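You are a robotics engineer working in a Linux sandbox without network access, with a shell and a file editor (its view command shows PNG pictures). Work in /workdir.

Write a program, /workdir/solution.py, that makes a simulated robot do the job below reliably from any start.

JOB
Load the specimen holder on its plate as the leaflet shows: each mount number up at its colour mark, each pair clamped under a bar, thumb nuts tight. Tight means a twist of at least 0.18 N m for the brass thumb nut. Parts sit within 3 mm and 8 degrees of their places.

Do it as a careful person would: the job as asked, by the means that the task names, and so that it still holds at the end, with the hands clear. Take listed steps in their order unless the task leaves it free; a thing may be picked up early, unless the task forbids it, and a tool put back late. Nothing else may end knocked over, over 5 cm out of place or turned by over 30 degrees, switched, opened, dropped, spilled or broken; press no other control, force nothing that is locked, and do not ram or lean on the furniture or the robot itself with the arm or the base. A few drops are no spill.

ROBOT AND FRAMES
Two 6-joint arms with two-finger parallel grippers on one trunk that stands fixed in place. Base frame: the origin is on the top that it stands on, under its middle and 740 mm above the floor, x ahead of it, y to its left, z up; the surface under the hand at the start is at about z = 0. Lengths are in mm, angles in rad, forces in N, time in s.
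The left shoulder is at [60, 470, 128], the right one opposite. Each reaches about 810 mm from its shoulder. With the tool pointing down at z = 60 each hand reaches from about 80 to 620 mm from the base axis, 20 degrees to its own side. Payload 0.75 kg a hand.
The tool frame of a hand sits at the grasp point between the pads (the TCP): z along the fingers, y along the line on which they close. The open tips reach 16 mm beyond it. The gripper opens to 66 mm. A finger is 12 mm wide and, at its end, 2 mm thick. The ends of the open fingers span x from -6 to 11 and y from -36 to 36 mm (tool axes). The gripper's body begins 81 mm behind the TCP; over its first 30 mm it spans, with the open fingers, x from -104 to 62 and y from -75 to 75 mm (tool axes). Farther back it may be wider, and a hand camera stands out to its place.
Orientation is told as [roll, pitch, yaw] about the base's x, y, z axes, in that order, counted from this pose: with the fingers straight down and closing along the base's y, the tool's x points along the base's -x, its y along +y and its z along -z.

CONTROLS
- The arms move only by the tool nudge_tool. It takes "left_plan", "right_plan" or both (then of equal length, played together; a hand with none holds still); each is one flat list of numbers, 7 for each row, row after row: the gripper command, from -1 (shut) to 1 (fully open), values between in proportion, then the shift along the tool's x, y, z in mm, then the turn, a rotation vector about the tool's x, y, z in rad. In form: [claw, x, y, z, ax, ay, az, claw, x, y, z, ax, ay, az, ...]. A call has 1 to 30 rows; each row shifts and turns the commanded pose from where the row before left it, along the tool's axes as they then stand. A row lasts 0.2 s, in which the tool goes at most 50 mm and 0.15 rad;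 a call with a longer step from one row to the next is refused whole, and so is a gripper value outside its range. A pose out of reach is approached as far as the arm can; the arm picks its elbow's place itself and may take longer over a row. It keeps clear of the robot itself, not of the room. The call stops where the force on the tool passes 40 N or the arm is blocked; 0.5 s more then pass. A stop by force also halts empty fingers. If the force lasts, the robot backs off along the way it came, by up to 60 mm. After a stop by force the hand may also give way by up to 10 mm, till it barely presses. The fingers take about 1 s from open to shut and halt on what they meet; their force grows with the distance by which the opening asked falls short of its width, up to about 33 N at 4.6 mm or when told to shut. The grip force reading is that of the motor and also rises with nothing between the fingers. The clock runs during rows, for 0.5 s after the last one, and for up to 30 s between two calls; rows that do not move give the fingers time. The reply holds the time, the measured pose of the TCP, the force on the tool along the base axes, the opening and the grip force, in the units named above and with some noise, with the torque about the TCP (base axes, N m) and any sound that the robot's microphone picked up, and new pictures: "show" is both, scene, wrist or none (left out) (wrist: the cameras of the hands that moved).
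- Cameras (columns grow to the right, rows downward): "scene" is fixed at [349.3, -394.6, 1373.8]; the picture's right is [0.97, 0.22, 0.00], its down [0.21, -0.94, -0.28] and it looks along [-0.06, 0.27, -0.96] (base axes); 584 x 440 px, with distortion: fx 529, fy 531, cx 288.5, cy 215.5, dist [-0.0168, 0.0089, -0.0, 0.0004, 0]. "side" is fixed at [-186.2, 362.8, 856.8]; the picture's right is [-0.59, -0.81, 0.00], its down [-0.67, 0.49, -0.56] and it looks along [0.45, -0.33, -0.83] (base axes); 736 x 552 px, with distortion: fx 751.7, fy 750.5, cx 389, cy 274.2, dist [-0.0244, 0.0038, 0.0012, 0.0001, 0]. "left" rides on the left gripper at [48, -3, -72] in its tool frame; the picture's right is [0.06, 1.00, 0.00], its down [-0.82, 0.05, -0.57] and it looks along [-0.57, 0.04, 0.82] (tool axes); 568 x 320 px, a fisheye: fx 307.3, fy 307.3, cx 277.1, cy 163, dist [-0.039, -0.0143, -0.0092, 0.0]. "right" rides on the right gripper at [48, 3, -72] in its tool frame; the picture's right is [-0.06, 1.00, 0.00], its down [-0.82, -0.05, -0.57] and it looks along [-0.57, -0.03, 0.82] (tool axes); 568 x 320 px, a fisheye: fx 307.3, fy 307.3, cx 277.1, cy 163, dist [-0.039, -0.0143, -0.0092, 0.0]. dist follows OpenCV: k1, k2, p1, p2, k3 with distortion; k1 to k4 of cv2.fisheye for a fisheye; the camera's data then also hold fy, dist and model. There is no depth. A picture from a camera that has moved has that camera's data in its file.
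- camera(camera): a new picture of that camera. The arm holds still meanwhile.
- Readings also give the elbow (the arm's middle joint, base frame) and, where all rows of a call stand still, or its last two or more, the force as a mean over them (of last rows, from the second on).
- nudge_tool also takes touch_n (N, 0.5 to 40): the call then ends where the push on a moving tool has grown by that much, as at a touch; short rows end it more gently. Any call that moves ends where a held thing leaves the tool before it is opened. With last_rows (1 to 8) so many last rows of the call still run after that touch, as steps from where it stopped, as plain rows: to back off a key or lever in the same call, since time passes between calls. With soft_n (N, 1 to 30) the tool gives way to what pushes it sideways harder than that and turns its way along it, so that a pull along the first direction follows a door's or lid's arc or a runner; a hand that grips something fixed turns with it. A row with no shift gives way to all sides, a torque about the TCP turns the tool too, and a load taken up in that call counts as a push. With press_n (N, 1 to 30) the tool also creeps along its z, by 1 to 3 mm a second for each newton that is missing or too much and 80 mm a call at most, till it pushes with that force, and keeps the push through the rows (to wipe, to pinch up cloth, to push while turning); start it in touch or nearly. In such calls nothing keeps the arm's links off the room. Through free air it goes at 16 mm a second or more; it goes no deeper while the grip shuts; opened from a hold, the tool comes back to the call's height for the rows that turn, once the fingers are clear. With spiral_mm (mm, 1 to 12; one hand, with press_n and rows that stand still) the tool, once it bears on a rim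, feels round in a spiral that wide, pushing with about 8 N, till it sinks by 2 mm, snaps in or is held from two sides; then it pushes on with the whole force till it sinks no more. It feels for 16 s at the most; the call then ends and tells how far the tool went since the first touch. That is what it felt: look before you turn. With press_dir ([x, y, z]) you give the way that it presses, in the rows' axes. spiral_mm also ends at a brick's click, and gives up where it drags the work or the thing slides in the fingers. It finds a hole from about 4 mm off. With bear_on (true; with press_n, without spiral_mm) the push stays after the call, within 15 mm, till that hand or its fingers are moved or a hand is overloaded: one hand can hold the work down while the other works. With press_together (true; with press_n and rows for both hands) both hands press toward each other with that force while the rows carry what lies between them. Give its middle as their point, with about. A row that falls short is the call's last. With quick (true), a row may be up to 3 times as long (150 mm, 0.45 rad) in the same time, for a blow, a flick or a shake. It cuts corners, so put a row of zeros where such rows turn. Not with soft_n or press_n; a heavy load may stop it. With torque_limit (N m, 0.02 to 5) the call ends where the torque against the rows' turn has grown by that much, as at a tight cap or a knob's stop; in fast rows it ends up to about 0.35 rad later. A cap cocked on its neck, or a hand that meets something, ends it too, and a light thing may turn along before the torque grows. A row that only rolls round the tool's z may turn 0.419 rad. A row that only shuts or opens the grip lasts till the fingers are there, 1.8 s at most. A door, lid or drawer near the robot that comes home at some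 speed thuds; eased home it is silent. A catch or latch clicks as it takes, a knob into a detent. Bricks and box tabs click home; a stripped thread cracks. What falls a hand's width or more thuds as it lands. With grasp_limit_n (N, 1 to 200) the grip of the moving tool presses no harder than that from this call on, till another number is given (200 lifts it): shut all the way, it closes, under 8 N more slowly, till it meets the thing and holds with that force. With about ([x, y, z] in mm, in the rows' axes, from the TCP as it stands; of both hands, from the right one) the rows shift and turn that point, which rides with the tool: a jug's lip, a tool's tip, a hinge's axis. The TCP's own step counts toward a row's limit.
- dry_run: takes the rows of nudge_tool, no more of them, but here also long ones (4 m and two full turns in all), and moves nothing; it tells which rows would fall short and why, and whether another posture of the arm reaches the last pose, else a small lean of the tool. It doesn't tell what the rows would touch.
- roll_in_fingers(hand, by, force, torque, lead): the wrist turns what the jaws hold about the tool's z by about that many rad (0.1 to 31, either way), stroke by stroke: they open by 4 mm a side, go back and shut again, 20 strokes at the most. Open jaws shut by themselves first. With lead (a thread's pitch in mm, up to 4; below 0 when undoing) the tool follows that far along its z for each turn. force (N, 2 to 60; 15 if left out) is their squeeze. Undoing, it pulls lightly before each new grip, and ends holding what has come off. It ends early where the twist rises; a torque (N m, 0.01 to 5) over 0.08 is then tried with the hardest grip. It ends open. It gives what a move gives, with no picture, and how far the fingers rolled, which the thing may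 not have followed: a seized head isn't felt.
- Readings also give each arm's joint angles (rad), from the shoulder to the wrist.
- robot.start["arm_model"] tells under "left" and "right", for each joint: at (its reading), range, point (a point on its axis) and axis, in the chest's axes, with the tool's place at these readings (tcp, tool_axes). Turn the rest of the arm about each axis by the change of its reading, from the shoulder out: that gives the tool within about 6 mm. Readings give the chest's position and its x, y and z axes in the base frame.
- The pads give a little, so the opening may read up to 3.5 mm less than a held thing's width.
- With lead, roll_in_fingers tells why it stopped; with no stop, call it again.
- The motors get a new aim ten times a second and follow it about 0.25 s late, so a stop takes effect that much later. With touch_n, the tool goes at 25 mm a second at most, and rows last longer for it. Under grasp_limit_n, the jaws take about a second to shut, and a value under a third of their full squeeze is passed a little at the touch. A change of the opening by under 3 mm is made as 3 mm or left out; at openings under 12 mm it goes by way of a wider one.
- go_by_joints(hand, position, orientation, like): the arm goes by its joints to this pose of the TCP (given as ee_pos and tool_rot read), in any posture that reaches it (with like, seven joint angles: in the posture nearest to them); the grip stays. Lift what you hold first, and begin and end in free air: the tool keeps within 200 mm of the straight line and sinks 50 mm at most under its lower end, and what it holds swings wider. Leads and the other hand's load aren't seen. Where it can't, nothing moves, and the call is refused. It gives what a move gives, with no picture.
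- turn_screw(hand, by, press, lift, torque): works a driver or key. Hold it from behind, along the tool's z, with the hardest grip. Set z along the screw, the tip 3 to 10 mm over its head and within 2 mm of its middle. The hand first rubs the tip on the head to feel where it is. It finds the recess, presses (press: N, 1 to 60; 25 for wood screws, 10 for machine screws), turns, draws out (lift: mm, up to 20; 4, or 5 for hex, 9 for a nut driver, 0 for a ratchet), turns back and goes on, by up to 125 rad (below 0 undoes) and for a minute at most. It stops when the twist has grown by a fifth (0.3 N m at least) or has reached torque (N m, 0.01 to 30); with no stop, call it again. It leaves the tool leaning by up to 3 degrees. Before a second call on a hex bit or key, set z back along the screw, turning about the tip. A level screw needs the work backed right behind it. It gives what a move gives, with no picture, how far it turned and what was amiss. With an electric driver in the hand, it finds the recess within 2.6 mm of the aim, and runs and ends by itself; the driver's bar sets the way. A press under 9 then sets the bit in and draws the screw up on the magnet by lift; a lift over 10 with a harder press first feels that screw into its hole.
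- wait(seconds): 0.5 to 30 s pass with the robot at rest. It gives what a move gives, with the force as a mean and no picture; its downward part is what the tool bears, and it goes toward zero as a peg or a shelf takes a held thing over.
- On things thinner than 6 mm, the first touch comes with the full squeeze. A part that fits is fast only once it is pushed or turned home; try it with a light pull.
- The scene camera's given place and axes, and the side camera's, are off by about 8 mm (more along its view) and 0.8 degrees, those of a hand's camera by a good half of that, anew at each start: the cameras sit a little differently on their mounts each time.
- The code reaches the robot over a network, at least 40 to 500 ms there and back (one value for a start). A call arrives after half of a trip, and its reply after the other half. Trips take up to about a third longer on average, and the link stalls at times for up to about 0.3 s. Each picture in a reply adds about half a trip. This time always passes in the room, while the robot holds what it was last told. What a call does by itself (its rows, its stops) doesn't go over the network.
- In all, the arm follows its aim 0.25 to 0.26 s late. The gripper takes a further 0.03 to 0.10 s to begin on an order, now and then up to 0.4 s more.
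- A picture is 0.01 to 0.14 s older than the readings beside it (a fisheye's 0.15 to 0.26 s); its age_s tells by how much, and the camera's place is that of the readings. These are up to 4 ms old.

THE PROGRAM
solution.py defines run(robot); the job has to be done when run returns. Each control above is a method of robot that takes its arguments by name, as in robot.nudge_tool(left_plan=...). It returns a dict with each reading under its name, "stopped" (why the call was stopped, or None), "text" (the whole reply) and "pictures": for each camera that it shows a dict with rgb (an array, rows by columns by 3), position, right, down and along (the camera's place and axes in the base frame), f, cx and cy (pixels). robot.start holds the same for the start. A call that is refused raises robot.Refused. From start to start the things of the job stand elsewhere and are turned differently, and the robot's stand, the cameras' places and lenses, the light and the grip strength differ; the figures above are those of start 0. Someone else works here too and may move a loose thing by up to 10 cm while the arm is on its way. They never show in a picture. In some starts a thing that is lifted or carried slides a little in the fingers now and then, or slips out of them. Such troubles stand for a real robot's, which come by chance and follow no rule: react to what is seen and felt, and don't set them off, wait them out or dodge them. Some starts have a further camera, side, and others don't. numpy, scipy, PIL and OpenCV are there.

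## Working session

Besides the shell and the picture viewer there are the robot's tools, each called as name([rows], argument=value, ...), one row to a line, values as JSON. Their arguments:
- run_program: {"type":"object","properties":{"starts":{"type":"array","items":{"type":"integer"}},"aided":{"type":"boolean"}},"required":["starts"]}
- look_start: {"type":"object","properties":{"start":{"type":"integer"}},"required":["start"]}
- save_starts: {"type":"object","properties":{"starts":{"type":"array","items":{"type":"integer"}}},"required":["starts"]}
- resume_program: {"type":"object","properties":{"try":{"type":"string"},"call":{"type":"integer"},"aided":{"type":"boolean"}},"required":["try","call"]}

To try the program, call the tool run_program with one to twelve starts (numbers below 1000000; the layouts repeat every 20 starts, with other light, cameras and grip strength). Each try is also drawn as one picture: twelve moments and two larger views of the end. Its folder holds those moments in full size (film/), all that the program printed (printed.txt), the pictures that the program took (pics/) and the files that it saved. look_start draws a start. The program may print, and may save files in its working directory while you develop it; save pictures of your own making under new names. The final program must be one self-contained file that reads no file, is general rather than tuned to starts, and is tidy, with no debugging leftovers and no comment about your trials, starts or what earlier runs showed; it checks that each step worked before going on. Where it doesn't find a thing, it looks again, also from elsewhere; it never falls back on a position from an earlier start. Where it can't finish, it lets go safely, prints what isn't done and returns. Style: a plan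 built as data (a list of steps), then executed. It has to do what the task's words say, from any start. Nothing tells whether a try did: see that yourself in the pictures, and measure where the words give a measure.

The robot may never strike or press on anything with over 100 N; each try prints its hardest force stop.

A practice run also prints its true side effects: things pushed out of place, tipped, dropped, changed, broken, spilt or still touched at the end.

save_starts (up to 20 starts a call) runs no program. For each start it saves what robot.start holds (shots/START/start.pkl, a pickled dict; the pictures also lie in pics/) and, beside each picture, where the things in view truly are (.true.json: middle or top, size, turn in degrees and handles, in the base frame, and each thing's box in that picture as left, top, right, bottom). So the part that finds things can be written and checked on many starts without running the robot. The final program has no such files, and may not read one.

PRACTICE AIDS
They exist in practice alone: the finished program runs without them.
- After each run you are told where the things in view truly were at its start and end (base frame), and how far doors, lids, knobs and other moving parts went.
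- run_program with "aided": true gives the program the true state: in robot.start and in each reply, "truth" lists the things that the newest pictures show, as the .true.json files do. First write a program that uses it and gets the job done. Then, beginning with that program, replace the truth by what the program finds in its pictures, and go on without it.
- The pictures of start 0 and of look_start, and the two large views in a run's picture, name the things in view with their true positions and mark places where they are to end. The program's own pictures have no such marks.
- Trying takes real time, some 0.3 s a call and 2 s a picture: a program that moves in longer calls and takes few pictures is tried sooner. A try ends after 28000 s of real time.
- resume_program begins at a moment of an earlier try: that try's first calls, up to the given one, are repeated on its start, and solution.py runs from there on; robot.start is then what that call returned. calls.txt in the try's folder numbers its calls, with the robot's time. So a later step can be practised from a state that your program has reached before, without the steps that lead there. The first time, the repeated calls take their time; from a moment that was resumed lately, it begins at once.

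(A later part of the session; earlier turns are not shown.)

```bash
cd /workdir && cat src/a_geom.py src/b_view.py
```

```text
"""Loads a six-place specimen holder on its plate: the disc, six mounts, three clamp bars and three thumb nuts.

The job is the list PLAN, which Job.run works through. The parts are found by fitting the edges of their shapes to the
hand cameras' pictures, and from the board in the same pictures each arm learns the errors of its own readings.
Lengths are in mm, angles in rad and twists in N m, unless told otherwise.
"""
import itertools
from collections import Counter
from contextlib import suppress
from dataclasses import dataclass, field
from functools import cache, cached_property

import cv2
import numpy as np

cv2.setNumThreads(1)


# ---------------------------------------------------------------- poses

X, Y, Z = np.eye(3)
DEG = np.pi / 180


def unit(v):
    return v / (np.linalg.norm(v, axis=-1, keepdims=True) + 1e-12)


def rot(w):
    """Rotation matrix of a rotation vector."""
    return cv2.Rodrigues(np.asarray(w, float))[0]


def rotvec(R):
    """Rotation vector of a rotation matrix."""
    w = np.array([R[2, 1] - R[1, 2], R[0, 2] - R[2, 0], R[1, 0] - R[0, 1]]) / 2
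    sin, cos = np.linalg.norm(w), (np.trace(R) - 1) / 2
    if sin < 1e-4 and cos < 0:
        return cv2.Rodrigues(np.ascontiguousarray(R))[0].ravel()
    return w * (np.arctan2(sin, cos) / sin if sin > 1e-12 else 1.0)


def pose(p=(0, 0, 0), R=np.eye(3)):
    T = np.eye(4)
    T[:3, :3], T[:3, 3] = R, p
    return T


def from_axes(p, axes):
    """Pose from three axes that are given with few digits."""
    u, _, vt = np.linalg.svd(np.array(axes, float).T)
    return pose(p, u @ vt)


def inv(T):
    return pose(-T[:3, :3].T @ T[:3, 3], T[:3, :3].T)


def apply(T, P):
    return np.asarray(P, float) @ T[:3, :3].T + T[:3, 3]


def shifted(T, d):
    return pose(T[:3, 3] + d, T[:3, :3])


def nudged(T, x):
    """T shifted by x[:3] and turned about its own origin by x[3:], in the outer axes."""
    return pose(T[:3, 3] + x[:3], rot(x[3:]) @ T[:3, :3])


def gap(A, B):
    """The x for which nudged(B, x) is A."""
    return np.r_[A[:3, 3] - B[:3, 3], rotvec(A[:3, :3] @ B[:3, :3].T)]


def alike(A, B, shift, turn):
    """Whether two poses differ by less than that (mm, degrees)."""
    x = gap(A, B)
    return bool(np.linalg.norm(x[:3]) < shift and np.linalg.norm(x[3:]) < turn * DEG)


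def flat(p, yaw=0.0):
    return pose(p, rot(Z * yaw))


def yaw_of(T):
    return np.arctan2(T[1, 0], T[0, 0])


def tilt_of(T):
    return np.arccos(np.clip(T[2, 2], -1, 1))


def wrap(a, period=2 * np.pi):
    return (a + period / 2) % period - period / 2


def polar(r, a, z=0.0):
    return np.array([r * np.cos(a), r * np.sin(a), z])


DOWN = np.diag([-1.0, 1.0, -1.0])


def hand_pose(p, yaw=0.0, lean=0.0):
    """Tool pose with the fingers down, leaning by `lean` about the line on which they close."""
    return pose(p, rot(Z * yaw) @ rot(Y * lean) @ DOWN)


def spread(shift, turn, axes=np.eye(3)):
    """Information matrix of a pose from its standard deviations (mm, degrees) along given axes."""
    L = np.zeros((6, 6))
    L[:3, :3] = axes @ np.diag(1 / np.square(np.ones(3) * shift)) @ axes.T
    L[3:, 3:] = axes @ np.diag(1 / np.square(np.ones(3) * turn * DEG)) @ axes.T
    return L


# ---------------------------------------------------------------- shapes

@dataclass
class Solid:
    """An upright box or cylinder in its part's frame, with round holes (x, y, radius)."""
    centre: np.ndarray
    half: np.ndarray
    round: bool
    holes: tuple = ()

    def distance(self, P):
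        d = np.abs(P - self.centre)
        if self.round:
            d = np.c_[np.hypot(d[:, 0], d[:, 1]) - self.half[0], d[:, 2] - self.half[2]]
        else:
            d = d - self.half
        outer = np.linalg.norm(np.maximum(d, 0), axis=1) + np.minimum(d.max(1), 0)
        return np.max([outer] + [r - np.hypot(P[:, 0] - x, P[:, 1] - y) for x, y, r in self.holes], axis=0)

    def points(self):
        """A grid of points that fills it."""
        P = np.array(list(itertools.product(*(np.linspace(-h, h, int(h / 3.5) + 2) for h in self.half))))
        if self.round:
            P[:, :2] *= np.minimum(1, self.half[0] / (np.hypot(P[:, :1], P[:, 1:2]) + 1e-9))
        return (P + self.centre)[self.distance(P + self.centre) < 0.01]

    def hides(self, P, eye, margin):
        """Which of the points the solid, grown by margin, hides from the eye."""
        o, d, half = P - self.centre, eye - P + 1e-9, self.half + margin
        a, b = (-half - o) / d, (half - o) / d
        t0, t1 = np.maximum(np.minimum(a, b).max(1), 0), np.minimum(np.maximum(a, b).min(1), 1)
        if self.round:
            dd, od = (d[:, :2] ** 2).sum(1), (o[:, :2] * d[:, :2]).sum(1)
            root = np.sqrt(np.maximum(od ** 2 - dd * ((o[:, :2] ** 2).sum(1) - half[0] ** 2), 0))
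            t0, t1 = np.maximum(t0, (-od - root) / dd), np.minimum(t1, (-od + root) / dd)
        hidden = t1 > t0
        for x, y, r in self.holes:
            ends = [np.hypot(*(P[:, :2] + t[:, None] * d[:, :2] - (x, y)).T) for t in (t0, t1)]
            hidden &= np.maximum(*ends) > r - margin
        return hidden


def cylinder(r, z0, z1, at=(0, 0), holes=()):
    return Solid(np.array([at[0], at[1], (z0 + z1) / 2]), np.array([r, r, (z1 - z0) / 2]), True, holes)


def box(hx, hy, z0, z1, at=(0, 0), holes=()):
    return Solid(np.array([at[0], at[1], (z0 + z1) / 2]), np.array([hx, hy, (z1 - z0) / 2]), False, holes)


def ring(r, z, at=(0, 0), n=32):
    """Edge samples are rows of a point and its tangent."""
    a = (np.arange(n) + 0.5) * 2 * np.pi / n
    return np.c_[at[0] + r * np.cos(a), at[1] + r * np.sin(a), z + 0 * a, -np.sin(a), np.cos(a), 0 * a]


def line(a, b, step):
    a, b = np.array(a, float), np.array(b, float)
    n = max(2, round(np.linalg.norm(b - a) / step))
    t = (np.arange(n)[:, None] + 1) / (n + 1)
    return np.c_[a + t * (b - a), np.tile(unit(b - a), (n, 1))]


CORNERS = np.array([(-1, -1), (1, -1), (1, 1), (-1, 1)])


def frame(hx, hy, z, step, at=(0, 0)):
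    c = np.c_[CORNERS * (hx, hy) + at, np.full(4, z)]
    return np.vstack([line(c[i - 1], c[i], step) for i in range(4)])


def moved(T, edges):
    return np.c_[apply(T, edges[:, :3]), edges[:, 3:] @ T[:3, :3].T]


@dataclass
class Shape:
    solids: list
    edges: np.ndarray = field(default_factory=lambda: np.zeros((0, 6)))
    outlined: list = field(default_factory=list)

    @cached_property
    def points(self):
        return np.vstack([s.points() for s in self.solids])

    @cached_property
    def radius(self):
        return max(np.linalg.norm(s.centre) + np.hypot(s.half[0], s.half[2] if s.round else np.hypot(*s.half[1:]))
                   for s in self.solids)

    def edges_from(self, eye):
        """The edges that the eye sees, with the outlines of the round sides."""
        E = [self.edges]
        for s in self.outlined:
            dx, dy = (eye - s.centre)[:2]
            if np.hypot(dx, dy) > 1.5 * s.half[0]:
                for side in (-1, 1):
                    p = s.centre + polar(s.half[0], np.arctan2(dy, dx) + side * np.arccos(s.half[0] / np.hypot(dx, dy)))
                    E.append(line(p - Z * s.half[2], p + Z * s.half[2], 3))
        E = np.vstack(E)
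        return E[~self.hides(E[:, :3], eye, -0.3)]

    def hides(self, P, eye, margin):
        return np.any([s.hides(P, eye, margin) for s in self.solids], axis=0)

    def distance(self, P):
        return np.min([s.distance(P) for s in self.solids], axis=0)


# The work's frame has its origin on the bench under the middle of the loading plate, x away from the robot.
BOARD_TOP, RACK_TOP, PLATE_TOP, PIN_TOP = 12.0, 20.0, 24.0, 40.0
BOARD_MIDDLE, BOARD_HALF, PLATE_HALF = (-10.0, 0.0), (130.0, 400.0), 80.0
PINS = [polar(58, a * DEG) for a in (0, 120)]

# Heights on the disc count from its underside.
DISC_RADIUS, LEDGE, DISC_TOP, KNOB_TOP, STUD_TOP = 69.0, 3.0, 12.0, 34.0, 42.0
MARKS = {'red': 180 * DEG, 'green': 300 * DEG, 'black': 60 * DEG}
POCKETS = {c: [polar(45, a + s * 30 * DEG) for s in (-1, 1)] for c, a in MARKS.items()}
STUDS = {c: polar(39, a) for c, a in MARKS.items()}


def board_shape():
    pins = [cylinder(4, PLATE_TOP, PIN_TOP - 3, p) for p in PINS]
    solids = [box(*BOARD_HALF, 0, BOARD_TOP, BOARD_MIDDLE), box(PLATE_HALF, PLATE_HALF, BOARD_TOP, PLATE_TOP)]
    rim = frame(*np.subtract(BOARD_HALF, 0.4), BOARD_TOP, 7, BOARD_MIDDLE)
    by_leaflet = (rim[:, 0] > 0) & (np.abs(rim[:, 1]) < 220)  # too like the leaflet's own edge
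    edges = [rim[~by_leaflet], frame(PLATE_HALF - 0.45, PLATE_HALF - 0.45, PLATE_TOP, 4)]
    return Shape(solids + pins, np.vstack(edges), pins)


def racks_shape():
    """The low wooden blocks on the board: the disc's rails, the bars' racks and the plate's brackets."""
    rails = [box(60, 4, BOARD_TOP, RACK_TOP, (0, y)) for y in (167, 223)]
    racks = [box(14, 4, BOARD_TOP, RACK_TOP, (x, y)) for x in (-55, 0, 55) for y in (315, 355)]
    return Shape(rails + racks + [box(13.5, 13.5, BOARD_TOP, RACK_TOP - 2, 73.5 * c) for c in CORNERS])


def disc_shape():
    pockets = [p for pair in POCKETS.values() for p in pair]
    bores = tuple((p[0], p[1], 5.0) for p in PINS)
    body = [cylinder(DISC_RADIUS, 0, DISC_TOP, holes=bores + tuple((p[0], p[1], 16.0) for p in pockets)),
            cylinder(DISC_RADIUS, 0, LEDGE, holes=bores)]
    knob = cylinder(12, DISC_TOP, KNOB_TOP)
    studs = [cylinder(3, DISC_TOP, STUD_TOP - 1, p) for p in STUDS.values()]
    edges = [ring(DISC_RADIUS + 0.2, DISC_TOP, n=120), ring(12, KNOB_TOP)]
    edges += [ring(16.7, DISC_TOP, p, 20) for p in pockets] + [ring(12, LEDGE, p, 20) for p in pockets]
    edges += [ring(5.2, DISC_TOP, p, 8) for p in PINS]
    edges += [moved(flat(polar(60, a), a), frame(6, 11, DISC_TOP, 2.5)) for a in MARKS.values()]
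    return Shape(body + [knob] + studs, np.vstack(edges), [knob] + studs)


def mount_shape():
    body = cylinder(15, -11, 11)
    return Shape([body], np.vstack([ring(14.75, 11), ring(14.9, -11)]), [body])


def nut_shape():
    bore = ((0, 0, 3.5),)
    head, collar = cylinder(12.9, -3.5, 7.5, holes=bore), cylinder(7.7, -7.5, -3.5, holes=bore)
    rings = [ring(12.65, 7.35), ring(12.8, -3.5), ring(3.55, 7.5, n=16), ring(7.7, -7.5, n=16), ring(3.5, -7.5, n=12)]
    return Shape([head, collar], np.vstack(rings), [head, collar])


def bar_shape():
    posts = [line((*c, -5), (*c, 5), 3) for c in CORNERS * (33, 8)]
    faces = [e for z in (-5, 5) for e in (frame(33, 7.8, z, 3), ring(4.55, z, n=14))]
    return Shape([box(33, 8, -5, 5, holes=((0, 0, 4.5),))], np.vstack(faces + posts))


@dataclass(eq=False)
class Thing:
    kind: str
    shape: Shape
    T: np.ndarray
    colour: str = ''
    score: float = 0.0  # how well it fitted when it was last seen
    doubted: bool = False

    @property
    def sort(self):
        return self.kind, self.colour

    @property
    def p(self):
        return self.T[:3, 3]

    @property
    def points(self):
        return apply(self.T, self.shape.points)

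    def at(self, T):
        return Thing(self.kind, self.shape, T, self.colour)

    def take_over(self, found):
        """Moves to where it was found; of the turns about its axis that look alike, to the one nearest its own."""
        turns = range(0, 360, {'disc': 360, 'bar': 180}.get(self.kind, 3))
        T = min((found.T @ flat((0, 0, 0), a * DEG) for a in turns), key=lambda T: np.abs(T - self.T).sum())
        stayed = alike(T, self.T, 4, 9)
        self.doubted &= stayed
        self.T, self.score = T, max(found.score, stayed * (self.score - 0.1))  # one poor view does not undo a good one

    def distance(self, P):
        return self.shape.distance(apply(inv(self.T), P))

    def top_under(self, P):
        """The height of an upright thing's top under or over each point; 0 beside it."""
        Q, top = apply(inv(self.T), P), np.zeros(len(P))
        for s in self.shape.solids:
            Q[:, 2] = s.centre[2]
            top = np.maximum(top, (s.distance(Q) <= 0) * (self.p[2] + s.centre[2] + s.half[2]))
        return top

    def hides(self, P, eye, margin):
        back = inv(self.T)
        return self.shape.hides(apply(back, P), apply(back, eye), margin)

    def edges_from(self, eye):
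        return moved(self.T, self.shape.edges_from(apply(inv(self.T), eye)))


SHAPES = {'disc': disc_shape(), 'mount': mount_shape(), 'nut': nut_shape(), 'bar': bar_shape()}
BOARD, RACKS = Thing('board', board_shape(), np.eye(4)), Thing('racks', racks_shape(), np.eye(4))


# ---------------------------------------------------------------- pictures

class View:
    """A picture, its lens and the pose T of its camera."""

    def __init__(self, picture, T):
        self.rgb, self.T = picture['rgb'], T
        self.f = np.array([picture['f'], picture.get('fy', picture['f'])])
        self.c = np.array([picture['cx'], picture['cy']])
        self.k = np.array(picture.get('dist', np.zeros(5)))
        self.fisheye = picture.get('model') == 'fisheye'
        self.light = cv2.GaussianBlur((self.rgb.astype(np.float32) / 255) ** 2.2, (0, 0), 0.7)
        self.clear = np.zeros(self.rgb.shape[:2], np.uint8)
        self.clear[4:-4, 4:-4] = 1
        if self.fisheye:
            self.clear &= cv2.circle(np.zeros_like(self.clear), self.c.astype(int), int(self.f[0]), 1, -1)

    @property
    def eye(self):
        return self.T[:3, 3]

    def pixels(self, P):
        x, y, z = np.moveaxis((P - self.eye) @ self.T[:3, :3], -1, 0)
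        k = self.k
        if self.fisheye:
            r = np.hypot(x, y) + 1e-9
            t = np.minimum(np.arctan2(r, z), 1.25)
            s = t * np.polyval([k[3], k[2], k[1], k[0], 1], t * t) / r
            u = x * s, y * s
        else:
            x, y = (np.clip(a / np.maximum(z, 1), -1.5, 1.5) for a in (x, y))
            r2 = x * x + y * y
            s = np.polyval([k[4], k[1], k[0], 1], r2)
            u = (x * s + 2 * k[2] * x * y + k[3] * (r2 + 2 * x * x),
                 y * s + 2 * k[3] * x * y + k[2] * (r2 + 2 * y * y))
        return np.stack(u, -1) * self.f + self.c

    def ray(self, pixel):
        u = (np.asarray(pixel, float) - self.c) / self.f
        r = t = np.linalg.norm(u) + 1e-9
        for _ in range(8):
            t = min(1.25, r / np.polyval(np.r_[self.k[3::-1] if self.fisheye else self.k[1::-1], 1], t * t))
        return self.T[:3, :3] @ unit(np.r_[u / r * (np.tan(t) if self.fisheye else t), 1])

    def onto(self, pixel, z):
        d = self.ray(pixel)
        return self.eye + d * (z - self.eye[2]) / min(d[2], -0.05)

    def cover(self, outline):
        """Marks what lies behind a polygon in space as hidden."""
        P = np.vstack([np.linspace(a, b, 20) for a, b in zip(outline, np.roll(outline, -1, 0))])
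        polygon = [np.round(self.pixels(P)).astype(np.int32)]
        cv2.fillPoly(self.clear, polygon, 0)
        cv2.polylines(self.clear, polygon, True, 0, 5)

    def shows(self, P):
        u = np.clip(np.round(self.pixels(P)).astype(int), 0, np.array(self.clear.shape[::-1]) - 1)
        return self.clear[u[..., 1], u[..., 0]] > 0

    def sample(self, pixels):
        return cv2.remap(self.light, pixels.astype(np.float32), None, cv2.INTER_LINEAR,
                         borderMode=cv2.BORDER_REPLICATE)

    def across(self, E):
        """Pixels of edge samples and the directions across them."""
        u = self.pixels(E[:, :3])
        t = unit(self.pixels(E[:, :3] + 0.05 * E[:, 3:]) - u)
        return u, np.c_[-t[:, 1], t[:, 0]]

    def offsets(self, E, reach):
        """For each edge sample: pixels across it per mm, how far off the picture's edge is, and if there is one."""
        u, n = self.across(E)
        s = np.arange(-reach - 1, reach + 1.01, 0.5)
        profile = self.sample(u[:, None] + s[:, None] * n[:, None])
        gain = 116 * (profile.mean(1, keepdims=True) + 0.01) ** -0.545
        slope = np.linalg.norm((profile[:, 2:] - profile[:, :-2]) * gain, axis=2)
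        before, here, after, s = slope[:, :-2], slope[:, 1:-1], slope[:, 2:], s[2:-2]
        merit = here * (here >= np.maximum(before, after)) * np.exp(-0.5 * (s / (0.8 * reach)) ** 2)
        best = np.arange(len(E)), merit.argmax(1)
        bend = before[best] - 2 * here[best] + after[best] - 1e-9
        d = s[best[1]] + 0.5 * np.clip(0.5 * (before[best] - after[best]) / bend, -1, 1)
        g = np.stack([((self.pixels(E[:, :3] + 0.05 * e) - u) * n).sum(1) / 0.05 for e in np.eye(3)], 1)
        return g, d, (merit[best] > 0) & (here[best] > 5)

    @cached_property
    def edge_maps(self):
        """How much each pixel looks like an edge, for eight directions, with a blank border."""
        image = 16 * np.sqrt(cv2.GaussianBlur(self.rgb.astype(np.float32), (0, 0), 0.7) + 10)
        gx, gy = cv2.Sobel(image, cv2.CV_32F, 1, 0) / 8, cv2.Sobel(image, cv2.CV_32F, 0, 1) / 8
        xx, xy, yy = (gx * gx).sum(2), (gx * gy).sum(2), (gy * gy).sum(2)
        turns = [(float(np.cos(k * np.pi / 8)), float(np.sin(k * np.pi / 8))) for k in range(8)]
        slopes = [np.sqrt(np.maximum(xx * c * c + 2 * xy * c * s + yy * s * s, 0)) for c, s in turns]
        maps = []
        for k in range(8):
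            m = cv2.dilate(np.clip((slopes[k] - 1.5 * slopes[k - 4]) / 12, 0, 1), np.ones((3, 3)))
            maps.append(np.pad((cv2.GaussianBlur(m, (0, 0), 1.5) - 0.2) * self.clear, BORDER))
        return np.array(maps)

    def slide(self, E, span):
        """The best shift of the edges in the picture, up to span pixels, after its score."""
        u, n = self.across(E)
        k = np.round(np.arctan2(n[:, 1], n[:, 0]) / (np.pi / 8)).astype(int) % 8
        windows = np.lib.stride_tricks.sliding_window_view(self.edge_maps, (2 * span + 1,) * 2, axis=(1, 2))
        u = np.round(u).astype(int) + BORDER - span
        inside = np.all((u >= 0) & (u < windows.shape[2:0:-1]), axis=1)
        scores = windows[k[inside], u[inside, 1], u[inside, 0]].sum(0)
        row, column = np.unravel_index(scores.argmax(), scores.shape)
        return scores[row, column], np.array([column, row]) - span


BORDER = 90


@dataclass
class Match:
    """How well a model's edges lie on the picture's."""
    hits: int = 0
    share: float = 0.0  # of the samples in view
    quality: float = 0.0  # the same, but near misses count in part and the worst direction counts extra
    information: np.ndarray = None


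def fit(view, E, mover, expected, trust, reaches, faint=False):
    """Adjusts the pose of mover (the view itself, or what the edges E belong to) till E lies on the picture's edges.

    Samples that are marked as faint take little from the quality when they are not found.
    """
    if len(E) < 8:
        return Match()
    start = mover.T
    for reach in reaches:
        now = E if mover is view else moved(mover.T @ inv(start), E)
        g, d, found = view.offsets(now, reach)
        J = np.c_[g, np.cross(now[:, :3] - mover.T[:3, 3], g)] * (-1 if mover is view else 1)
        x = np.zeros(6)
        for _ in range(4):
            w = found / (1 + ((d - J @ x) / (0.25 * reach)) ** 2)
            H = J.T @ (J * w[:, None])
            x = np.linalg.solve(H + trust, J.T @ (w * d) + trust @ gap(expected, mover.T))
        mover.T = nudged(mover.T, x)
    misses = np.abs(d - J @ x) / np.maximum(1, 0.6 * np.linalg.norm(g, axis=1))
    hits, close = found & (misses < 1), found / (1 + misses ** 4)
    weight = np.where(faint, 0.35, np.ones(len(E)))
    facing = (view.across(now)[1] @ np.array([polar(1, a)[:2] for a in np.arange(8) * np.pi / 8]).T) ** 8
    worst = np.min((weight * close @ facing + 1) / (weight @ facing + 2))
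    return Match(int(hits.sum()), hits.mean(), 0.7 * np.average(close, weights=weight) + 0.3 * worst, H)


def edges_in(view, things, others=(), shown=True):
    """The edges of things that neither they nor the others hide from the view."""
    parts = []
    for thing in things:
        E = thing.edges_from(view.eye)
        E = E[view.shows(E[:, :3])] if shown else E
        for other in {*things, *others} - {thing}:
            E = E[~other.hides(E[:, :3], view.eye, -0.3)]
        parts.append(E)
    return np.vstack(parts)


def search_camera(view, things, steps, span):
    """Takes the best of the given changes of the camera's pose, each with the best change of its aim."""
    start, E, tried = view.T, edges_in(view, things, shown=False), []
    for step in steps:
        view.T = step(start)
        score, (du, dv) = view.slide(E, span)
        tried.append((score, view.T @ pose(R=rot([dv / view.f[1], -du / view.f[0], 0]))))
    view.T = max(tried, key=lambda t: t[0])[1]


def locate_camera(view, things, others, trust, reaches=(6, 5, 4)):
    expected = view.T
    fit(view, edges_in(view, things, others), view, expected, trust, reaches)
    return fit(view, edges_in(view, things, others), view, expected, trust, (3, 2, 2))
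```

run_program(starts=[6000,6001,6002,6003,6005,6008,6013,6014,6015,6016])

```text
start 6000: the program ran to its end; ended at 1256 s after 843 calls; force stops 0; side effects: none; picture: runs/046_start6000/film.png
truly, at the start (base frame, mm): six-place holder disc middle [320.0, 160.0, 41.0], turned -90.0 degrees; red bolt section mount middle [254.0, -186.0, 23.0], turned -54.0 degrees; red bolt section mount middle [424.0, -277.0, 23.0], turned 18.0 degrees; mount clamp bar middle [265.0, 300.0, 25.0], turned -90.0 degrees; green bolt section mount middle [357.0, -225.0, 23.0], turned -34.0 degrees; green bolt section mount middle [248.0, -335.0, 23.0], turned -45.0 degrees; mount clamp bar middle [320.0, 300.0, 25.0], turned -90.0 degrees; black bolt section mount middle [380.0, -165.0, 23.0], turned 109.0 degrees; black bolt section mount middle [270.0, -235.0, 23.0], turned -90.0 degrees; mount clamp bar middle [375.0, 300.0, 25.0], turned -90.0 degrees; brass thumb nut middle [231.0, -418.0, 20.0], turned -14.0 degrees; brass thumb nut middle [320.0, -365.0, 20.0], turned -90.0 degrees; brass thumb nut middle [419.0, -410.0, 20.0], turned -91.0 degrees; loading plate middle [320.0, -35.0, 26.0], turned -90.0 degrees; specimen holder work board middle [310.0, -35.0, 10.0], turned -90.0 degrees; specimen holder leaflet middle [545.0, -35.0, 133.0], turned -90.0 degrees
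truly, at the end (base frame, mm): six-place holder disc middle [319.0, -35.0, 45.0], turned -91.0 degrees; red bolt section mount middle [280.0, -57.0, 38.0], turned -26.0 degrees; red bolt section mount middle [281.0, -12.0, 38.0], turned -44.0 degrees; mount clamp bar middle [280.0, -35.0, 54.0], turned -91.0 degrees; green bolt section mount middle [318.0, -80.0, 38.0], turned -23.0 degrees; green bolt section mount middle [357.0, -58.0, 38.0], turned -62.0 degrees; mount clamp bar middle [338.0, -69.0, 54.0], turned -153.0 degrees; black bolt section mount middle [359.0, -14.0, 38.0], turned -176.0 degrees; black bolt section mount middle [320.0, 10.0, 38.0], turned -135.0 degrees; mount clamp bar middle [339.0, -2.0, 54.0], turned -32.0 degrees; brass thumb nut middle [339.0, -2.0, 66.0], turned 146.0 degrees; brass thumb nut middle [338.0, -69.0, 66.0], turned 87.0 degrees; brass thumb nut middle [280.0, -35.0, 66.0], turned 112.0 degrees; orange cloth middle [279.0, -532.0, 22.0], its own corners [[346.0, -505.0, 17.0], [326.0, -617.0, 22.0], [333.0, -561.0, 52.0], [242.0, -446.0, 1.0]], 22% lying open; loading plate middle [320.0, -36.0, 26.0], turned -90.0 degrees; specimen holder work board middle [310.0, -35.0, 10.0], turned -90.0 degrees

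start 6001: the program ran to its end; ended at 1103 s after 761 calls; force stops 0; side effects: none; picture: runs/046_start6001/film.png
truly, at the start (base frame, mm): six-place holder disc middle [320.0, 260.0, 41.0], turned -90.0 degrees; red bolt section mount middle [301.0, -57.0, 23.0], turned -46.0 degrees; red bolt section mount middle [363.0, -214.0, 23.0], turned 38.0 degrees; mount clamp bar middle [265.0, 400.0, 25.0], turned -90.0 degrees; green bolt section mount middle [360.0, -135.0, 23.0], turned -90.0 degrees; green bolt section mount middle [251.0, -192.0, 23.0], turned 7.0 degrees; mount clamp bar middle [320.0, 400.0, 25.0], turned -90.0 degrees; black bolt section mount middle [366.0, -86.0, 23.0], turned -108.0 degrees; black bolt section mount middle [270.0, -135.0, 23.0], turned -90.0 degrees; mount clamp bar middle [375.0, 400.0, 25.0], turned -90.0 degrees; brass thumb nut middle [260.0, -265.0, 20.0], turned -90.0 degrees; brass thumb nut middle [337.0, -284.0, 20.0], turned -55.0 degrees; brass thumb nut middle [426.0, -271.0, 20.0], turned 126.0 degrees; orange cloth middle [279.0, -432.0, 22.0], its own corners [[346.0, -405.0, 17.0], [326.0, -517.0, 22.0], [333.0, -461.0, 52.0], [242.0, -346.0, 1.0]], 22% lying open; loading plate middle [320.0, 65.0, 26.0], turned -90.0 degrees; specimen holder work board middle [310.0, 65.0, 10.0], turned -90.0 degrees
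truly, at the end (base frame, mm): six-place holder disc middle [319.0, 65.0, 45.0], turned -91.0 degrees; red bolt section mount middle [281.0, 88.0, 38.0], turned -35.0 degrees; red bolt section mount middle [280.0, 43.0, 38.0], turned 52.0 degrees; mount clamp bar middle [280.0, 65.0, 54.0], turned -91.0 degrees; green bolt section mount middle [319.0, 19.0, 38.0], turned -77.0 degrees; green bolt section mount middle [358.0, 42.0, 38.0], turned 68.0 degrees; mount clamp bar middle [339.0, 98.0, 54.0], turned -30.0 degrees; black bolt section mount middle [359.0, 87.0, 38.0], turned -95.0 degrees; black bolt section mount middle [320.0, 110.0, 38.0], turned -15.0 degrees; mount clamp bar middle [339.0, 30.0, 54.0], turned 29.0 degrees; brass thumb nut middle [280.0, 65.0, 66.0], turned 91.0 degrees; brass thumb nut middle [339.0, 31.0, 66.0], turned 152.0 degrees; brass thumb nut middle [339.0, 98.0, 66.0], turned -3.0 degrees; orange cloth middle [279.0, -432.0, 22.0], its own corners [[346.0, -405.0, 17.0], [326.0, -517.0, 22.0], [333.0, -461.0, 52.0], [242.0, -346.0, 1.0]], 22% lying open; specimen holder work board middle [310.0, 65.0, 10.0], turned -90.0 degrees; loading plate middle [320.0, 65.0, 26.0], turned -90.0 degrees

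start 6002: the program ran to its end; ended at 1305 s after 762 calls; force stops 0; side effects: none; picture: runs/046_start6002/film.png
truly, at the start (base frame, mm): six-place holder disc middle [320.0, 160.0, 41.0], turned -90.0 degrees; red bolt section mount middle [255.0, -179.0, 23.0], turned 81.0 degrees; red bolt section mount middle [407.0, -284.0, 23.0], turned -54.0 degrees; mount clamp bar middle [265.0, 300.0, 25.0], turned -90.0 degrees; green bolt section mount middle [405.0, -206.0, 23.0], turned 85.0 degrees; green bolt section mount middle [305.0, -290.0, 23.0], turned -103.0 degrees; mount clamp bar middle [320.0, 300.0, 25.0], turned -90.0 degrees; black bolt section mount middle [360.0, -175.0, 23.0], turned -90.0 degrees; black bolt section mount middle [270.0, -235.0, 23.0], turned -90.0 degrees; mount clamp bar middle [375.0, 300.0, 25.0], turned -90.0 degrees; brass thumb nut middle [267.0, -377.0, 20.0], turned 158.0 degrees; brass thumb nut middle [331.0, -418.0, 20.0], turned -153.0 degrees; brass thumb nut middle [378.0, -424.0, 20.0], turned 177.0 degrees; loading plate middle [320.0, -35.0, 26.0], turned -90.0 degrees; specimen holder work board middle [310.0, -35.0, 10.0], turned -90.0 degrees; specimen holder leaflet middle [545.0, -35.0, 133.0], turned -90.0 degrees
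truly, at the end (base frame, mm): six-place holder disc middle [320.0, -35.0, 45.0], turned -91.0 degrees; red bolt section mount middle [281.0, -12.0, 38.0], turned 138.0 degrees; red bolt section mount middle [281.0, -56.0, 38.0], turned -11.0 degrees; mount clamp bar middle [281.0, -35.0, 54.0], turned -91.0 degrees; green bolt section mount middle [358.0, -58.0, 38.0], turned 25.0 degrees; green bolt section mount middle [319.0, -80.0, 38.0], turned -73.0 degrees; mount clamp bar middle [339.0, -69.0, 54.0], turned 28.0 degrees; black bolt section mount middle [321.0, 10.0, 38.0], turned -125.0 degrees; black bolt section mount middle [359.0, -13.0, 38.0], turned -154.0 degrees; mount clamp bar middle [340.0, -2.0, 54.0], turned -31.0 degrees; brass thumb nut middle [281.0, -34.0, 66.0], turned 7.0 degrees; brass thumb nut middle [339.0, -69.0, 66.0], turned 2.0 degrees; brass thumb nut middle [340.0, -1.0, 66.0], turned -40.0 degrees; orange cloth middle [279.0, -532.0, 22.0], its own corners [[346.0, -505.0, 17.0], [326.0, -617.0, 22.0], [333.0, -561.0, 52.0], [242.0, -446.0, 1.0]], 22% lying open; loading plate middle [320.0, -35.0, 26.0], turned -90.0 degrees; specimen holder work board middle [310.0, -35.0, 10.0], turned -90.0 degrees
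disc onto the pins: the left arm was stopped (stopped in row 9 (left hand): the held thing left the tool; the commanded pose is now the measured one)

start 6003: the program ran to its end; ended at 1205 s after 771 calls; force stops 0; side effects: none; picture: runs/046_start6003/film.png
truly, at the start (base frame, mm): six-place holder disc middle [320.0, 160.0, 41.0], turned -90.0 degrees; red bolt section mount middle [264.0, -168.0, 23.0], turned -166.0 degrees; red bolt section mount middle [427.0, -307.0, 23.0], turned 118.0 degrees; mount clamp bar middle [265.0, 300.0, 25.0], turned -90.0 degrees; green bolt section mount middle [359.0, -206.0, 23.0], turned 12.0 degrees; green bolt section mount middle [305.0, -309.0, 23.0], turned -115.0 degrees; mount clamp bar middle [320.0, 300.0, 25.0], turned -90.0 degrees; black bolt section mount middle [366.0, -157.0, 23.0], turned -7.0 degrees; black bolt section mount middle [296.0, -226.0, 23.0], turned -77.0 degrees; mount clamp bar middle [375.0, 300.0, 25.0], turned -90.0 degrees; brass thumb nut middle [214.0, -372.0, 20.0], turned -61.0 degrees; brass thumb nut middle [336.0, -393.0, 20.0], turned 100.0 degrees; brass thumb nut middle [409.0, -448.0, 13.0], turned -2.0 degrees; loading plate middle [320.0, -35.0, 26.0], turned -90.0 degrees; specimen holder work board middle [310.0, -35.0, 10.0], turned -90.0 degrees; specimen holder leaflet middle [545.0, -35.0, 133.0], turned -90.0 degrees
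truly, at the end (base frame, mm): six-place holder disc middle [319.0, -35.0, 45.0], turned -91.0 degrees; red bolt section mount middle [280.0, -13.0, 38.0], turned -123.0 degrees; red bolt section mount middle [280.0, -57.0, 38.0], turned -154.0 degrees; mount clamp bar middle [280.0, -35.0, 54.0], turned -90.0 degrees; green bolt section mount middle [358.0, -59.0, 38.0], turned -18.0 degrees; green bolt section mount middle [318.0, -81.0, 38.0], turned -85.0 degrees; mount clamp bar middle [338.0, -69.0, 54.0], turned -151.0 degrees; black bolt section mount middle [320.0, 10.0, 38.0], turned -53.0 degrees; black bolt section mount middle [358.0, -13.0, 38.0], turned -140.0 degrees; mount clamp bar middle [339.0, -2.0, 54.0], turned -31.0 degrees; brass thumb nut middle [280.0, -35.0, 66.0], turned 115.0 degrees; brass thumb nut middle [338.0, -69.0, 66.0], turned -98.0 degrees; brass thumb nut middle [339.0, -2.0, 66.0], turned 156.0 degrees; orange cloth middle [279.0, -532.0, 22.0], its own corners [[346.0, -505.0, 17.0], [326.0, -617.0, 22.0], [333.0, -561.0, 52.0], [242.0, -446.0, 1.0]], 22% lying open; loading plate middle [319.0, -36.0, 26.0], turned -90.0 degrees; specimen holder work board middle [310.0, -35.0, 10.0], turned -90.0 degrees
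nut onto the stud over the black pair: the right arm was stopped (stopped in row 8 (right hand): the held thing left the tool; the commanded pose is now the measured one)

start 6005: the program ran to its end; ended at 1099 s after 759 calls; force stops 0; side effects: none; picture: runs/046_start6005/film.png
truly, at the start (base frame, mm): six-place holder disc middle [320.0, 160.0, 41.0], turned -90.0 degrees; red bolt section mount middle [270.0, -175.0, 23.0], turned -90.0 degrees; red bolt section mount middle [360.0, -295.0, 23.0], turned -90.0 degrees; mount clamp bar middle [265.0, 300.0, 25.0], turned -90.0 degrees; green bolt section mount middle [360.0, -235.0, 23.0], turned -90.0 degrees; green bolt section mount middle [251.0, -287.0, 23.0], turned -24.0 degrees; mount clamp bar middle [320.0, 300.0, 25.0], turned -90.0 degrees; black bolt section mount middle [412.0, -173.0, 23.0], turned -158.0 degrees; black bolt section mount middle [270.0, -235.0, 23.0], turned -90.0 degrees; mount clamp bar middle [375.0, 300.0, 25.0], turned -90.0 degrees; brass thumb nut middle [285.0, -361.0, 20.0], turned 71.0 degrees; brass thumb nut middle [336.0, -416.0, 20.0], turned 94.0 degrees; brass thumb nut middle [408.0, -320.0, 20.0], turned -90.0 degrees; orange cloth middle [279.0, -532.0, 22.0], its own corners [[346.0, -505.0, 17.0], [326.0, -617.0, 22.0], [333.0, -561.0, 52.0], [242.0, -446.0, 1.0]], 22% lying open
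truly, at the end (base frame, mm): six-place holder disc middle [320.0, -35.0, 45.0], turned -91.0 degrees; red bolt section mount middle [280.0, -57.0, 38.0], turned -77.0 degrees; red bolt section mount middle [281.0, -12.0, 38.0], turned -16.0 degrees; mount clamp bar middle [281.0, -34.0, 54.0], turned -91.0 degrees; green bolt section mount middle [319.0, -80.0, 38.0], turned -61.0 degrees; green bolt section mount middle [359.0, -58.0, 38.0], turned -55.0 degrees; mount clamp bar middle [339.0, -68.0, 54.0], turned -151.0 degrees; black bolt section mount middle [320.0, 11.0, 38.0], turned -114.0 degrees; black bolt section mount middle [359.0, -12.0, 38.0], turned -150.0 degrees; mount clamp bar middle [339.0, -2.0, 54.0], turned -30.0 degrees; brass thumb nut middle [339.0, -69.0, 66.0], turned -123.0 degrees; brass thumb nut middle [340.0, -1.0, 66.0], turned -72.0 degrees; brass thumb nut middle [281.0, -34.0, 66.0], turned 104.0 degrees; orange cloth middle [279.0, -532.0, 22.0], its own corners [[346.0, -505.0, 17.0], [326.0, -617.0, 22.0], [333.0, -561.0, 52.0], [242.0, -446.0, 1.0]], 22% lying open; loading plate middle [320.0, -35.0, 26.0], turned -90.0 degrees; specimen holder work board middle [310.0, -35.0, 10.0], turned -90.0 degrees

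start 6008: the program ran to its end; ended at 1305 s after 829 calls; force stops 0; side effects: none; picture: runs/046_start6008/film.png
truly, at the start (base frame, mm): six-place holder disc middle [320.0, 160.0, 41.0], turned -90.0 degrees; red bolt section mount middle [253.0, -149.0, 23.0], turned -156.0 degrees; red bolt section mount middle [383.0, -318.0, 23.0], turned -179.0 degrees; mount clamp bar middle [265.0, 300.0, 25.0], turned -90.0 degrees; green bolt section mount middle [400.0, -230.0, 23.0], turned -131.0 degrees; green bolt section mount middle [270.0, -295.0, 23.0], turned -90.0 degrees; mount clamp bar middle [320.0, 300.0, 25.0], turned -90.0 degrees; black bolt section mount middle [402.0, -175.0, 23.0], turned -111.0 degrees; black bolt section mount middle [287.0, -236.0, 23.0], turned 22.0 degrees; mount clamp bar middle [375.0, 300.0, 25.0], turned -90.0 degrees; brass thumb nut middle [208.0, -335.0, 20.0], turned -74.0 degrees; brass thumb nut middle [330.0, -402.0, 20.0], turned 124.0 degrees; brass thumb nut middle [398.0, -407.0, 20.0], turned 106.0 degrees; loading plate middle [320.0, -35.0, 26.0], turned -90.0 degrees; specimen holder work board middle [310.0, -35.0, 10.0], turned -90.0 degrees; specimen holder leaflet middle [545.0, -35.0, 133.0], turned -90.0 degrees
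truly, at the end (base frame, mm): six-place holder disc middle [319.0, -35.0, 45.0], turned -91.0 degrees; red bolt section mount middle [281.0, -12.0, 38.0], turned -112.0 degrees; red bolt section mount middle [280.0, -58.0, 38.0], turned -135.0 degrees; mount clamp bar middle [280.0, -35.0, 54.0], turned -91.0 degrees; green bolt section mount middle [358.0, -58.0, 38.0], turned -115.0 degrees; green bolt section mount middle [319.0, -80.0, 38.0], turned -76.0 degrees; mount clamp bar middle [339.0, -2.0, 54.0], turned 150.0 degrees; black bolt section mount middle [320.0, 10.0, 38.0], turned 172.0 degrees; black bolt section mount middle [358.0, -13.0, 38.0], turned 97.0 degrees; mount clamp bar middle [338.0, -69.0, 54.0], turned -151.0 degrees; brass thumb nut middle [280.0, -35.0, 66.0], turned 86.0 degrees; brass thumb nut middle [339.0, -2.0, 66.0], turned -42.0 degrees; brass thumb nut middle [338.0, -69.0, 66.0], turned -77.0 degrees; orange cloth middle [279.0, -532.0, 22.0], its own corners [[346.0, -505.0, 17.0], [326.0, -617.0, 22.0], [333.0, -561.0, 52.0], [242.0, -446.0, 1.0]], 22% lying open; loading plate middle [319.0, -36.0, 26.0], turned -90.0 degrees; specimen holder work board middle [310.0, -35.0, 10.0], turned -90.0 degrees
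bar over the green pair: the left arm was stopped (stopped in row 12 (left hand): the held thing left the tool; the commanded pose is now the measured one)

start 6013: the program ran to its end; ended at 1222 s after 758 calls; force stops 0; side effects: none; picture: runs/046_start6013/film.png
truly, at the start (base frame, mm): six-place holder disc middle [320.0, 210.0, 41.0], turned -90.0 degrees; red bolt section mount middle [302.0, -119.0, 23.0], turned 81.0 degrees; red bolt section mount middle [378.0, -258.0, 23.0], turned -139.0 degrees; mount clamp bar middle [265.0, 350.0, 25.0], turned -90.0 degrees; green bolt section mount middle [360.0, -185.0, 23.0], turned -90.0 degrees; green bolt section mount middle [270.0, -245.0, 23.0], turned -90.0 degrees; mount clamp bar middle [320.0, 350.0, 25.0], turned -90.0 degrees; black bolt section mount middle [360.0, -125.0, 23.0], turned -90.0 degrees; black bolt section mount middle [270.0, -185.0, 23.0], turned -90.0 degrees; mount clamp bar middle [375.0, 350.0, 25.0], turned -90.0 degrees; brass thumb nut middle [224.0, -300.0, 20.0], turned -180.0 degrees; brass thumb nut middle [345.0, -366.0, 20.0], turned -22.0 degrees; brass thumb nut middle [421.0, -320.0, 20.0], turned 139.0 degrees; loading plate middle [320.0, 15.0, 26.0], turned -90.0 degrees; specimen holder work board middle [310.0, 15.0, 10.0], turned -90.0 degrees; specimen holder leaflet middle [545.0, 15.0, 133.0], turned -90.0 degrees
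truly, at the end (base frame, mm): six-place holder disc middle [319.0, 16.0, 45.0], turned -91.0 degrees; red bolt section mount middle [280.0, -7.0, 38.0], turned 84.0 degrees; red bolt section mount middle [280.0, 38.0, 38.0], turned -109.0 degrees; mount clamp bar middle [280.0, 16.0, 54.0], turned -90.0 degrees; green bolt section mount middle [357.0, -8.0, 38.0], turned -120.0 degrees; green bolt section mount middle [319.0, -29.0, 38.0], turned -76.0 degrees; mount clamp bar middle [338.0, -19.0, 54.0], turned 30.0 degrees; black bolt section mount middle [358.0, 38.0, 38.0], turned -32.0 degrees; black bolt section mount middle [319.0, 60.0, 38.0], turned -177.0 degrees; mount clamp bar middle [339.0, 48.0, 54.0], turned -31.0 degrees; brass thumb nut middle [339.0, 49.0, 66.0], turned -70.0 degrees; brass thumb nut middle [338.0, -18.0, 66.0], turned 141.0 degrees; brass thumb nut middle [280.0, 16.0, 66.0], turned -30.0 degrees; orange cloth middle [279.0, -482.0, 22.0], its own corners [[346.0, -455.0, 17.0], [326.0, -567.0, 22.0], [333.0, -511.0, 52.0], [242.0, -396.0, 1.0]], 22% lying open; specimen holder work board middle [310.0, 15.0, 10.0], turned -90.0 degrees; loading plate middle [319.0, 15.0, 26.0], turned -90.0 degrees

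start 6014: the program ran to its end; ended at 1324 s after 793 calls; force stops 0; side effects: none; picture: runs/046_start6014/film.png
truly, at the start (base frame, mm): six-place holder disc middle [320.0, 160.0, 41.0], turned -90.0 degrees; red bolt section mount middle [270.0, -175.0, 23.0], turned -90.0 degrees; red bolt section mount middle [455.0, -301.0, 11.0], turned 29.0 degrees; mount clamp bar middle [265.0, 300.0, 25.0], turned -90.0 degrees; green bolt section mount middle [390.0, -226.0, 23.0], turned 6.0 degrees; green bolt section mount middle [298.0, -295.0, 23.0], turned 176.0 degrees; mount clamp bar middle [320.0, 300.0, 25.0], turned -90.0 degrees; black bolt section mount middle [360.0, -175.0, 23.0], turned -90.0 degrees; black bolt section mount middle [288.0, -235.0, 23.0], turned 151.0 degrees; mount clamp bar middle [375.0, 300.0, 25.0], turned -90.0 degrees; brass thumb nut middle [293.0, -406.0, 20.0], turned 0.0 degrees; brass thumb nut middle [320.0, -365.0, 20.0], turned -90.0 degrees; brass thumb nut middle [451.0, -425.0, 10.0], turned 93.0 degrees; loading plate middle [320.0, -35.0, 26.0], turned -90.0 degrees; specimen holder work board middle [310.0, -35.0, 10.0], turned -90.0 degrees; specimen holder leaflet middle [545.0, -35.0, 133.0], turned -90.0 degrees
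truly, at the end (base frame, mm): six-place holder disc middle [320.0, -35.0, 45.0], turned -91.0 degrees; red bolt section mount middle [281.0, -12.0, 38.0], turned -46.0 degrees; red bolt section mount middle [280.0, -56.0, 38.0], turned -93.0 degrees; mount clamp bar middle [339.0, -68.0, 54.0], turned -151.0 degrees; green bolt section mount middle [358.0, -58.0, 38.0], turned 6.0 degrees; green bolt section mount middle [319.0, -80.0, 38.0], turned -170.0 degrees; mount clamp bar middle [339.0, -1.0, 54.0], turned -32.0 degrees; black bolt section mount middle [321.0, 11.0, 38.0], turned -16.0 degrees; black bolt section mount middle [359.0, -12.0, 38.0], turned -133.0 degrees; mount clamp bar middle [281.0, -34.0, 54.0], turned -90.0 degrees; brass thumb nut middle [339.0, -69.0, 66.0], turned 158.0 degrees; brass thumb nut middle [281.0, -34.0, 66.0], turned 86.0 degrees; brass thumb nut middle [340.0, -1.0, 66.0], turned -138.0 degrees; orange cloth middle [279.0, -532.0, 22.0], its own corners [[346.0, -505.0, 17.0], [326.0, -617.0, 22.0], [333.0, -561.0, 52.0], [242.0, -446.0, 1.0]], 22% lying open; loading plate middle [320.0, -35.0, 26.0], turned -90.0 degrees; specimen holder work board middle [310.0, -35.0, 10.0], turned -90.0 degrees

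start 6015: the program ran to its end; ended at 1326 s after 751 calls; force stops 0; side effects: none; picture: runs/046_start6015/film.png
truly, at the start (base frame, mm): six-place holder disc middle [320.0, 160.0, 41.0], turned -90.0 degrees; red bolt section mount middle [274.0, -155.0, 23.0], turned -137.0 degrees; red bolt section mount middle [452.0, -320.0, 17.0], turned -116.0 degrees; mount clamp bar middle [265.0, 300.0, 25.0], turned -90.0 degrees; green bolt section mount middle [360.0, -235.0, 23.0], turned -90.0 degrees; green bolt section mount middle [301.0, -290.0, 23.0], turned -141.0 degrees; mount clamp bar middle [320.0, 300.0, 25.0], turned -90.0 degrees; black bolt section mount middle [364.0, -186.0, 23.0], turned -94.0 degrees; black bolt section mount middle [296.0, -229.0, 23.0], turned 134.0 degrees; mount clamp bar middle [375.0, 300.0, 25.0], turned -90.0 degrees; brass thumb nut middle [271.0, -383.0, 20.0], turned 97.0 degrees; brass thumb nut middle [320.0, -365.0, 20.0], turned -90.0 degrees; brass thumb nut middle [451.0, -434.0, 10.0], turned -88.0 degrees; loading plate middle [320.0, -35.0, 26.0], turned -90.0 degrees; specimen holder work board middle [310.0, -35.0, 10.0], turned -90.0 degrees; specimen holder leaflet middle [545.0, -35.0, 133.0], turned -90.0 degrees
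truly, at the end (base frame, mm): six-place holder disc middle [320.0, -35.0, 45.0], turned -91.0 degrees; red bolt section mount middle [282.0, -12.0, 38.0], turned -93.0 degrees; red bolt section mount middle [280.0, -57.0, 38.0], turned 102.0 degrees; mount clamp bar middle [281.0, -34.0, 54.0], turned -91.0 degrees; green bolt section mount middle [320.0, -80.0, 38.0], turned -77.0 degrees; green bolt section mount middle [359.0, -58.0, 38.0], turned -172.0 degrees; mount clamp bar middle [339.0, -68.0, 54.0], turned -151.0 degrees; black bolt section mount middle [321.0, 10.0, 38.0], turned -155.0 degrees; black bolt section mount middle [359.0, -13.0, 38.0], turned -150.0 degrees; mount clamp bar middle [340.0, -1.0, 54.0], turned -31.0 degrees; brass thumb nut middle [339.0, -69.0, 66.0], turned -83.0 degrees; brass thumb nut middle [281.0, -34.0, 66.0], turned 101.0 degrees; brass thumb nut middle [340.0, -1.0, 66.0], turned 127.0 degrees; orange cloth middle [279.0, -532.0, 22.0], its own corners [[346.0, -505.0, 17.0], [326.0, -617.0, 22.0], [333.0, -561.0, 52.0], [242.0, -446.0, 1.0]], 22% lying open; loading plate middle [320.0, -35.0, 26.0], turned -90.0 degrees; specimen holder work board middle [310.0, -35.0, 10.0], turned -90.0 degrees

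start 6016: the program ran to its end; ended at 1821 s after 1049 calls; force stops 0; side effects: none; picture: runs/046_start6016/film.png
truly, at the start (base frame, mm): six-place holder disc middle [320.0, 260.0, 41.0], turned -90.0 degrees; red bolt section mount middle [250.0, -75.0, 23.0], turned 22.0 degrees; red bolt section mount middle [453.0, -228.0, 17.0], turned 38.0 degrees; mount clamp bar middle [265.0, 400.0, 25.0], turned -90.0 degrees; green bolt section mount middle [362.0, -156.0, 23.0], turned -21.0 degrees; green bolt section mount middle [300.0, -217.0, 23.0], turned 163.0 degrees; mount clamp bar middle [320.0, 400.0, 25.0], turned -90.0 degrees; black bolt section mount middle [360.0, -75.0, 23.0], turned -90.0 degrees; black bolt section mount middle [270.0, -135.0, 23.0], turned -90.0 degrees; mount clamp bar middle [375.0, 400.0, 25.0], turned -90.0 degrees; brass thumb nut middle [242.0, -268.0, 20.0], turned -78.0 degrees; brass thumb nut middle [329.0, -314.0, 20.0], turned 37.0 degrees; brass thumb nut middle [442.0, -350.0, 13.0], turned -167.0 degrees; orange cloth middle [279.0, -432.0, 22.0], its own corners [[346.0, -405.0, 17.0], [326.0, -517.0, 22.0], [333.0, -461.0, 52.0], [242.0, -346.0, 1.0]], 22% lying open; loading plate middle [320.0, 65.0, 26.0], turned -90.0 degrees; specimen holder work board middle [310.0, 65.0, 10.0], turned -90.0 degrees
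truly, at the end (base frame, mm): six-place holder disc middle [320.0, 65.0, 45.0], turned -91.0 degrees; red bolt section mount middle [281.0, 88.0, 38.0], turned 8.0 degrees; red bolt section mount middle [280.0, 43.0, 38.0], turned 108.0 degrees; mount clamp bar middle [339.0, 31.0, 54.0], turned 29.0 degrees; green bolt section mount middle [358.0, 41.0, 38.0], turned 23.0 degrees; green bolt section mount middle [319.0, 19.0, 38.0], turned -180.0 degrees; mount clamp bar middle [340.0, 98.0, 54.0], turned -31.0 degrees; black bolt section mount middle [360.0, 86.0, 38.0], turned -48.0 degrees; black bolt section mount middle [321.0, 109.0, 38.0], turned -16.0 degrees; mount clamp bar middle [281.0, 65.0, 54.0], turned -91.0 degrees; brass thumb nut middle [281.0, 66.0, 66.0], turned 146.0 degrees; brass thumb nut middle [339.0, 31.0, 66.0], turned -84.0 degrees; brass thumb nut middle [340.0, 98.0, 66.0], turned 35.0 degrees; orange cloth middle [279.0, -432.0, 22.0], its own corners [[346.0, -405.0, 17.0], [326.0, -517.0, 22.0], [333.0, -461.0, 52.0], [242.0, -346.0, 1.0]], 22% lying open; specimen holder work board middle [310.0, 65.0, 10.0], turned -90.0 degrees; loading plate middle [320.0, 65.0, 26.0], turned -90.0 degrees
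```

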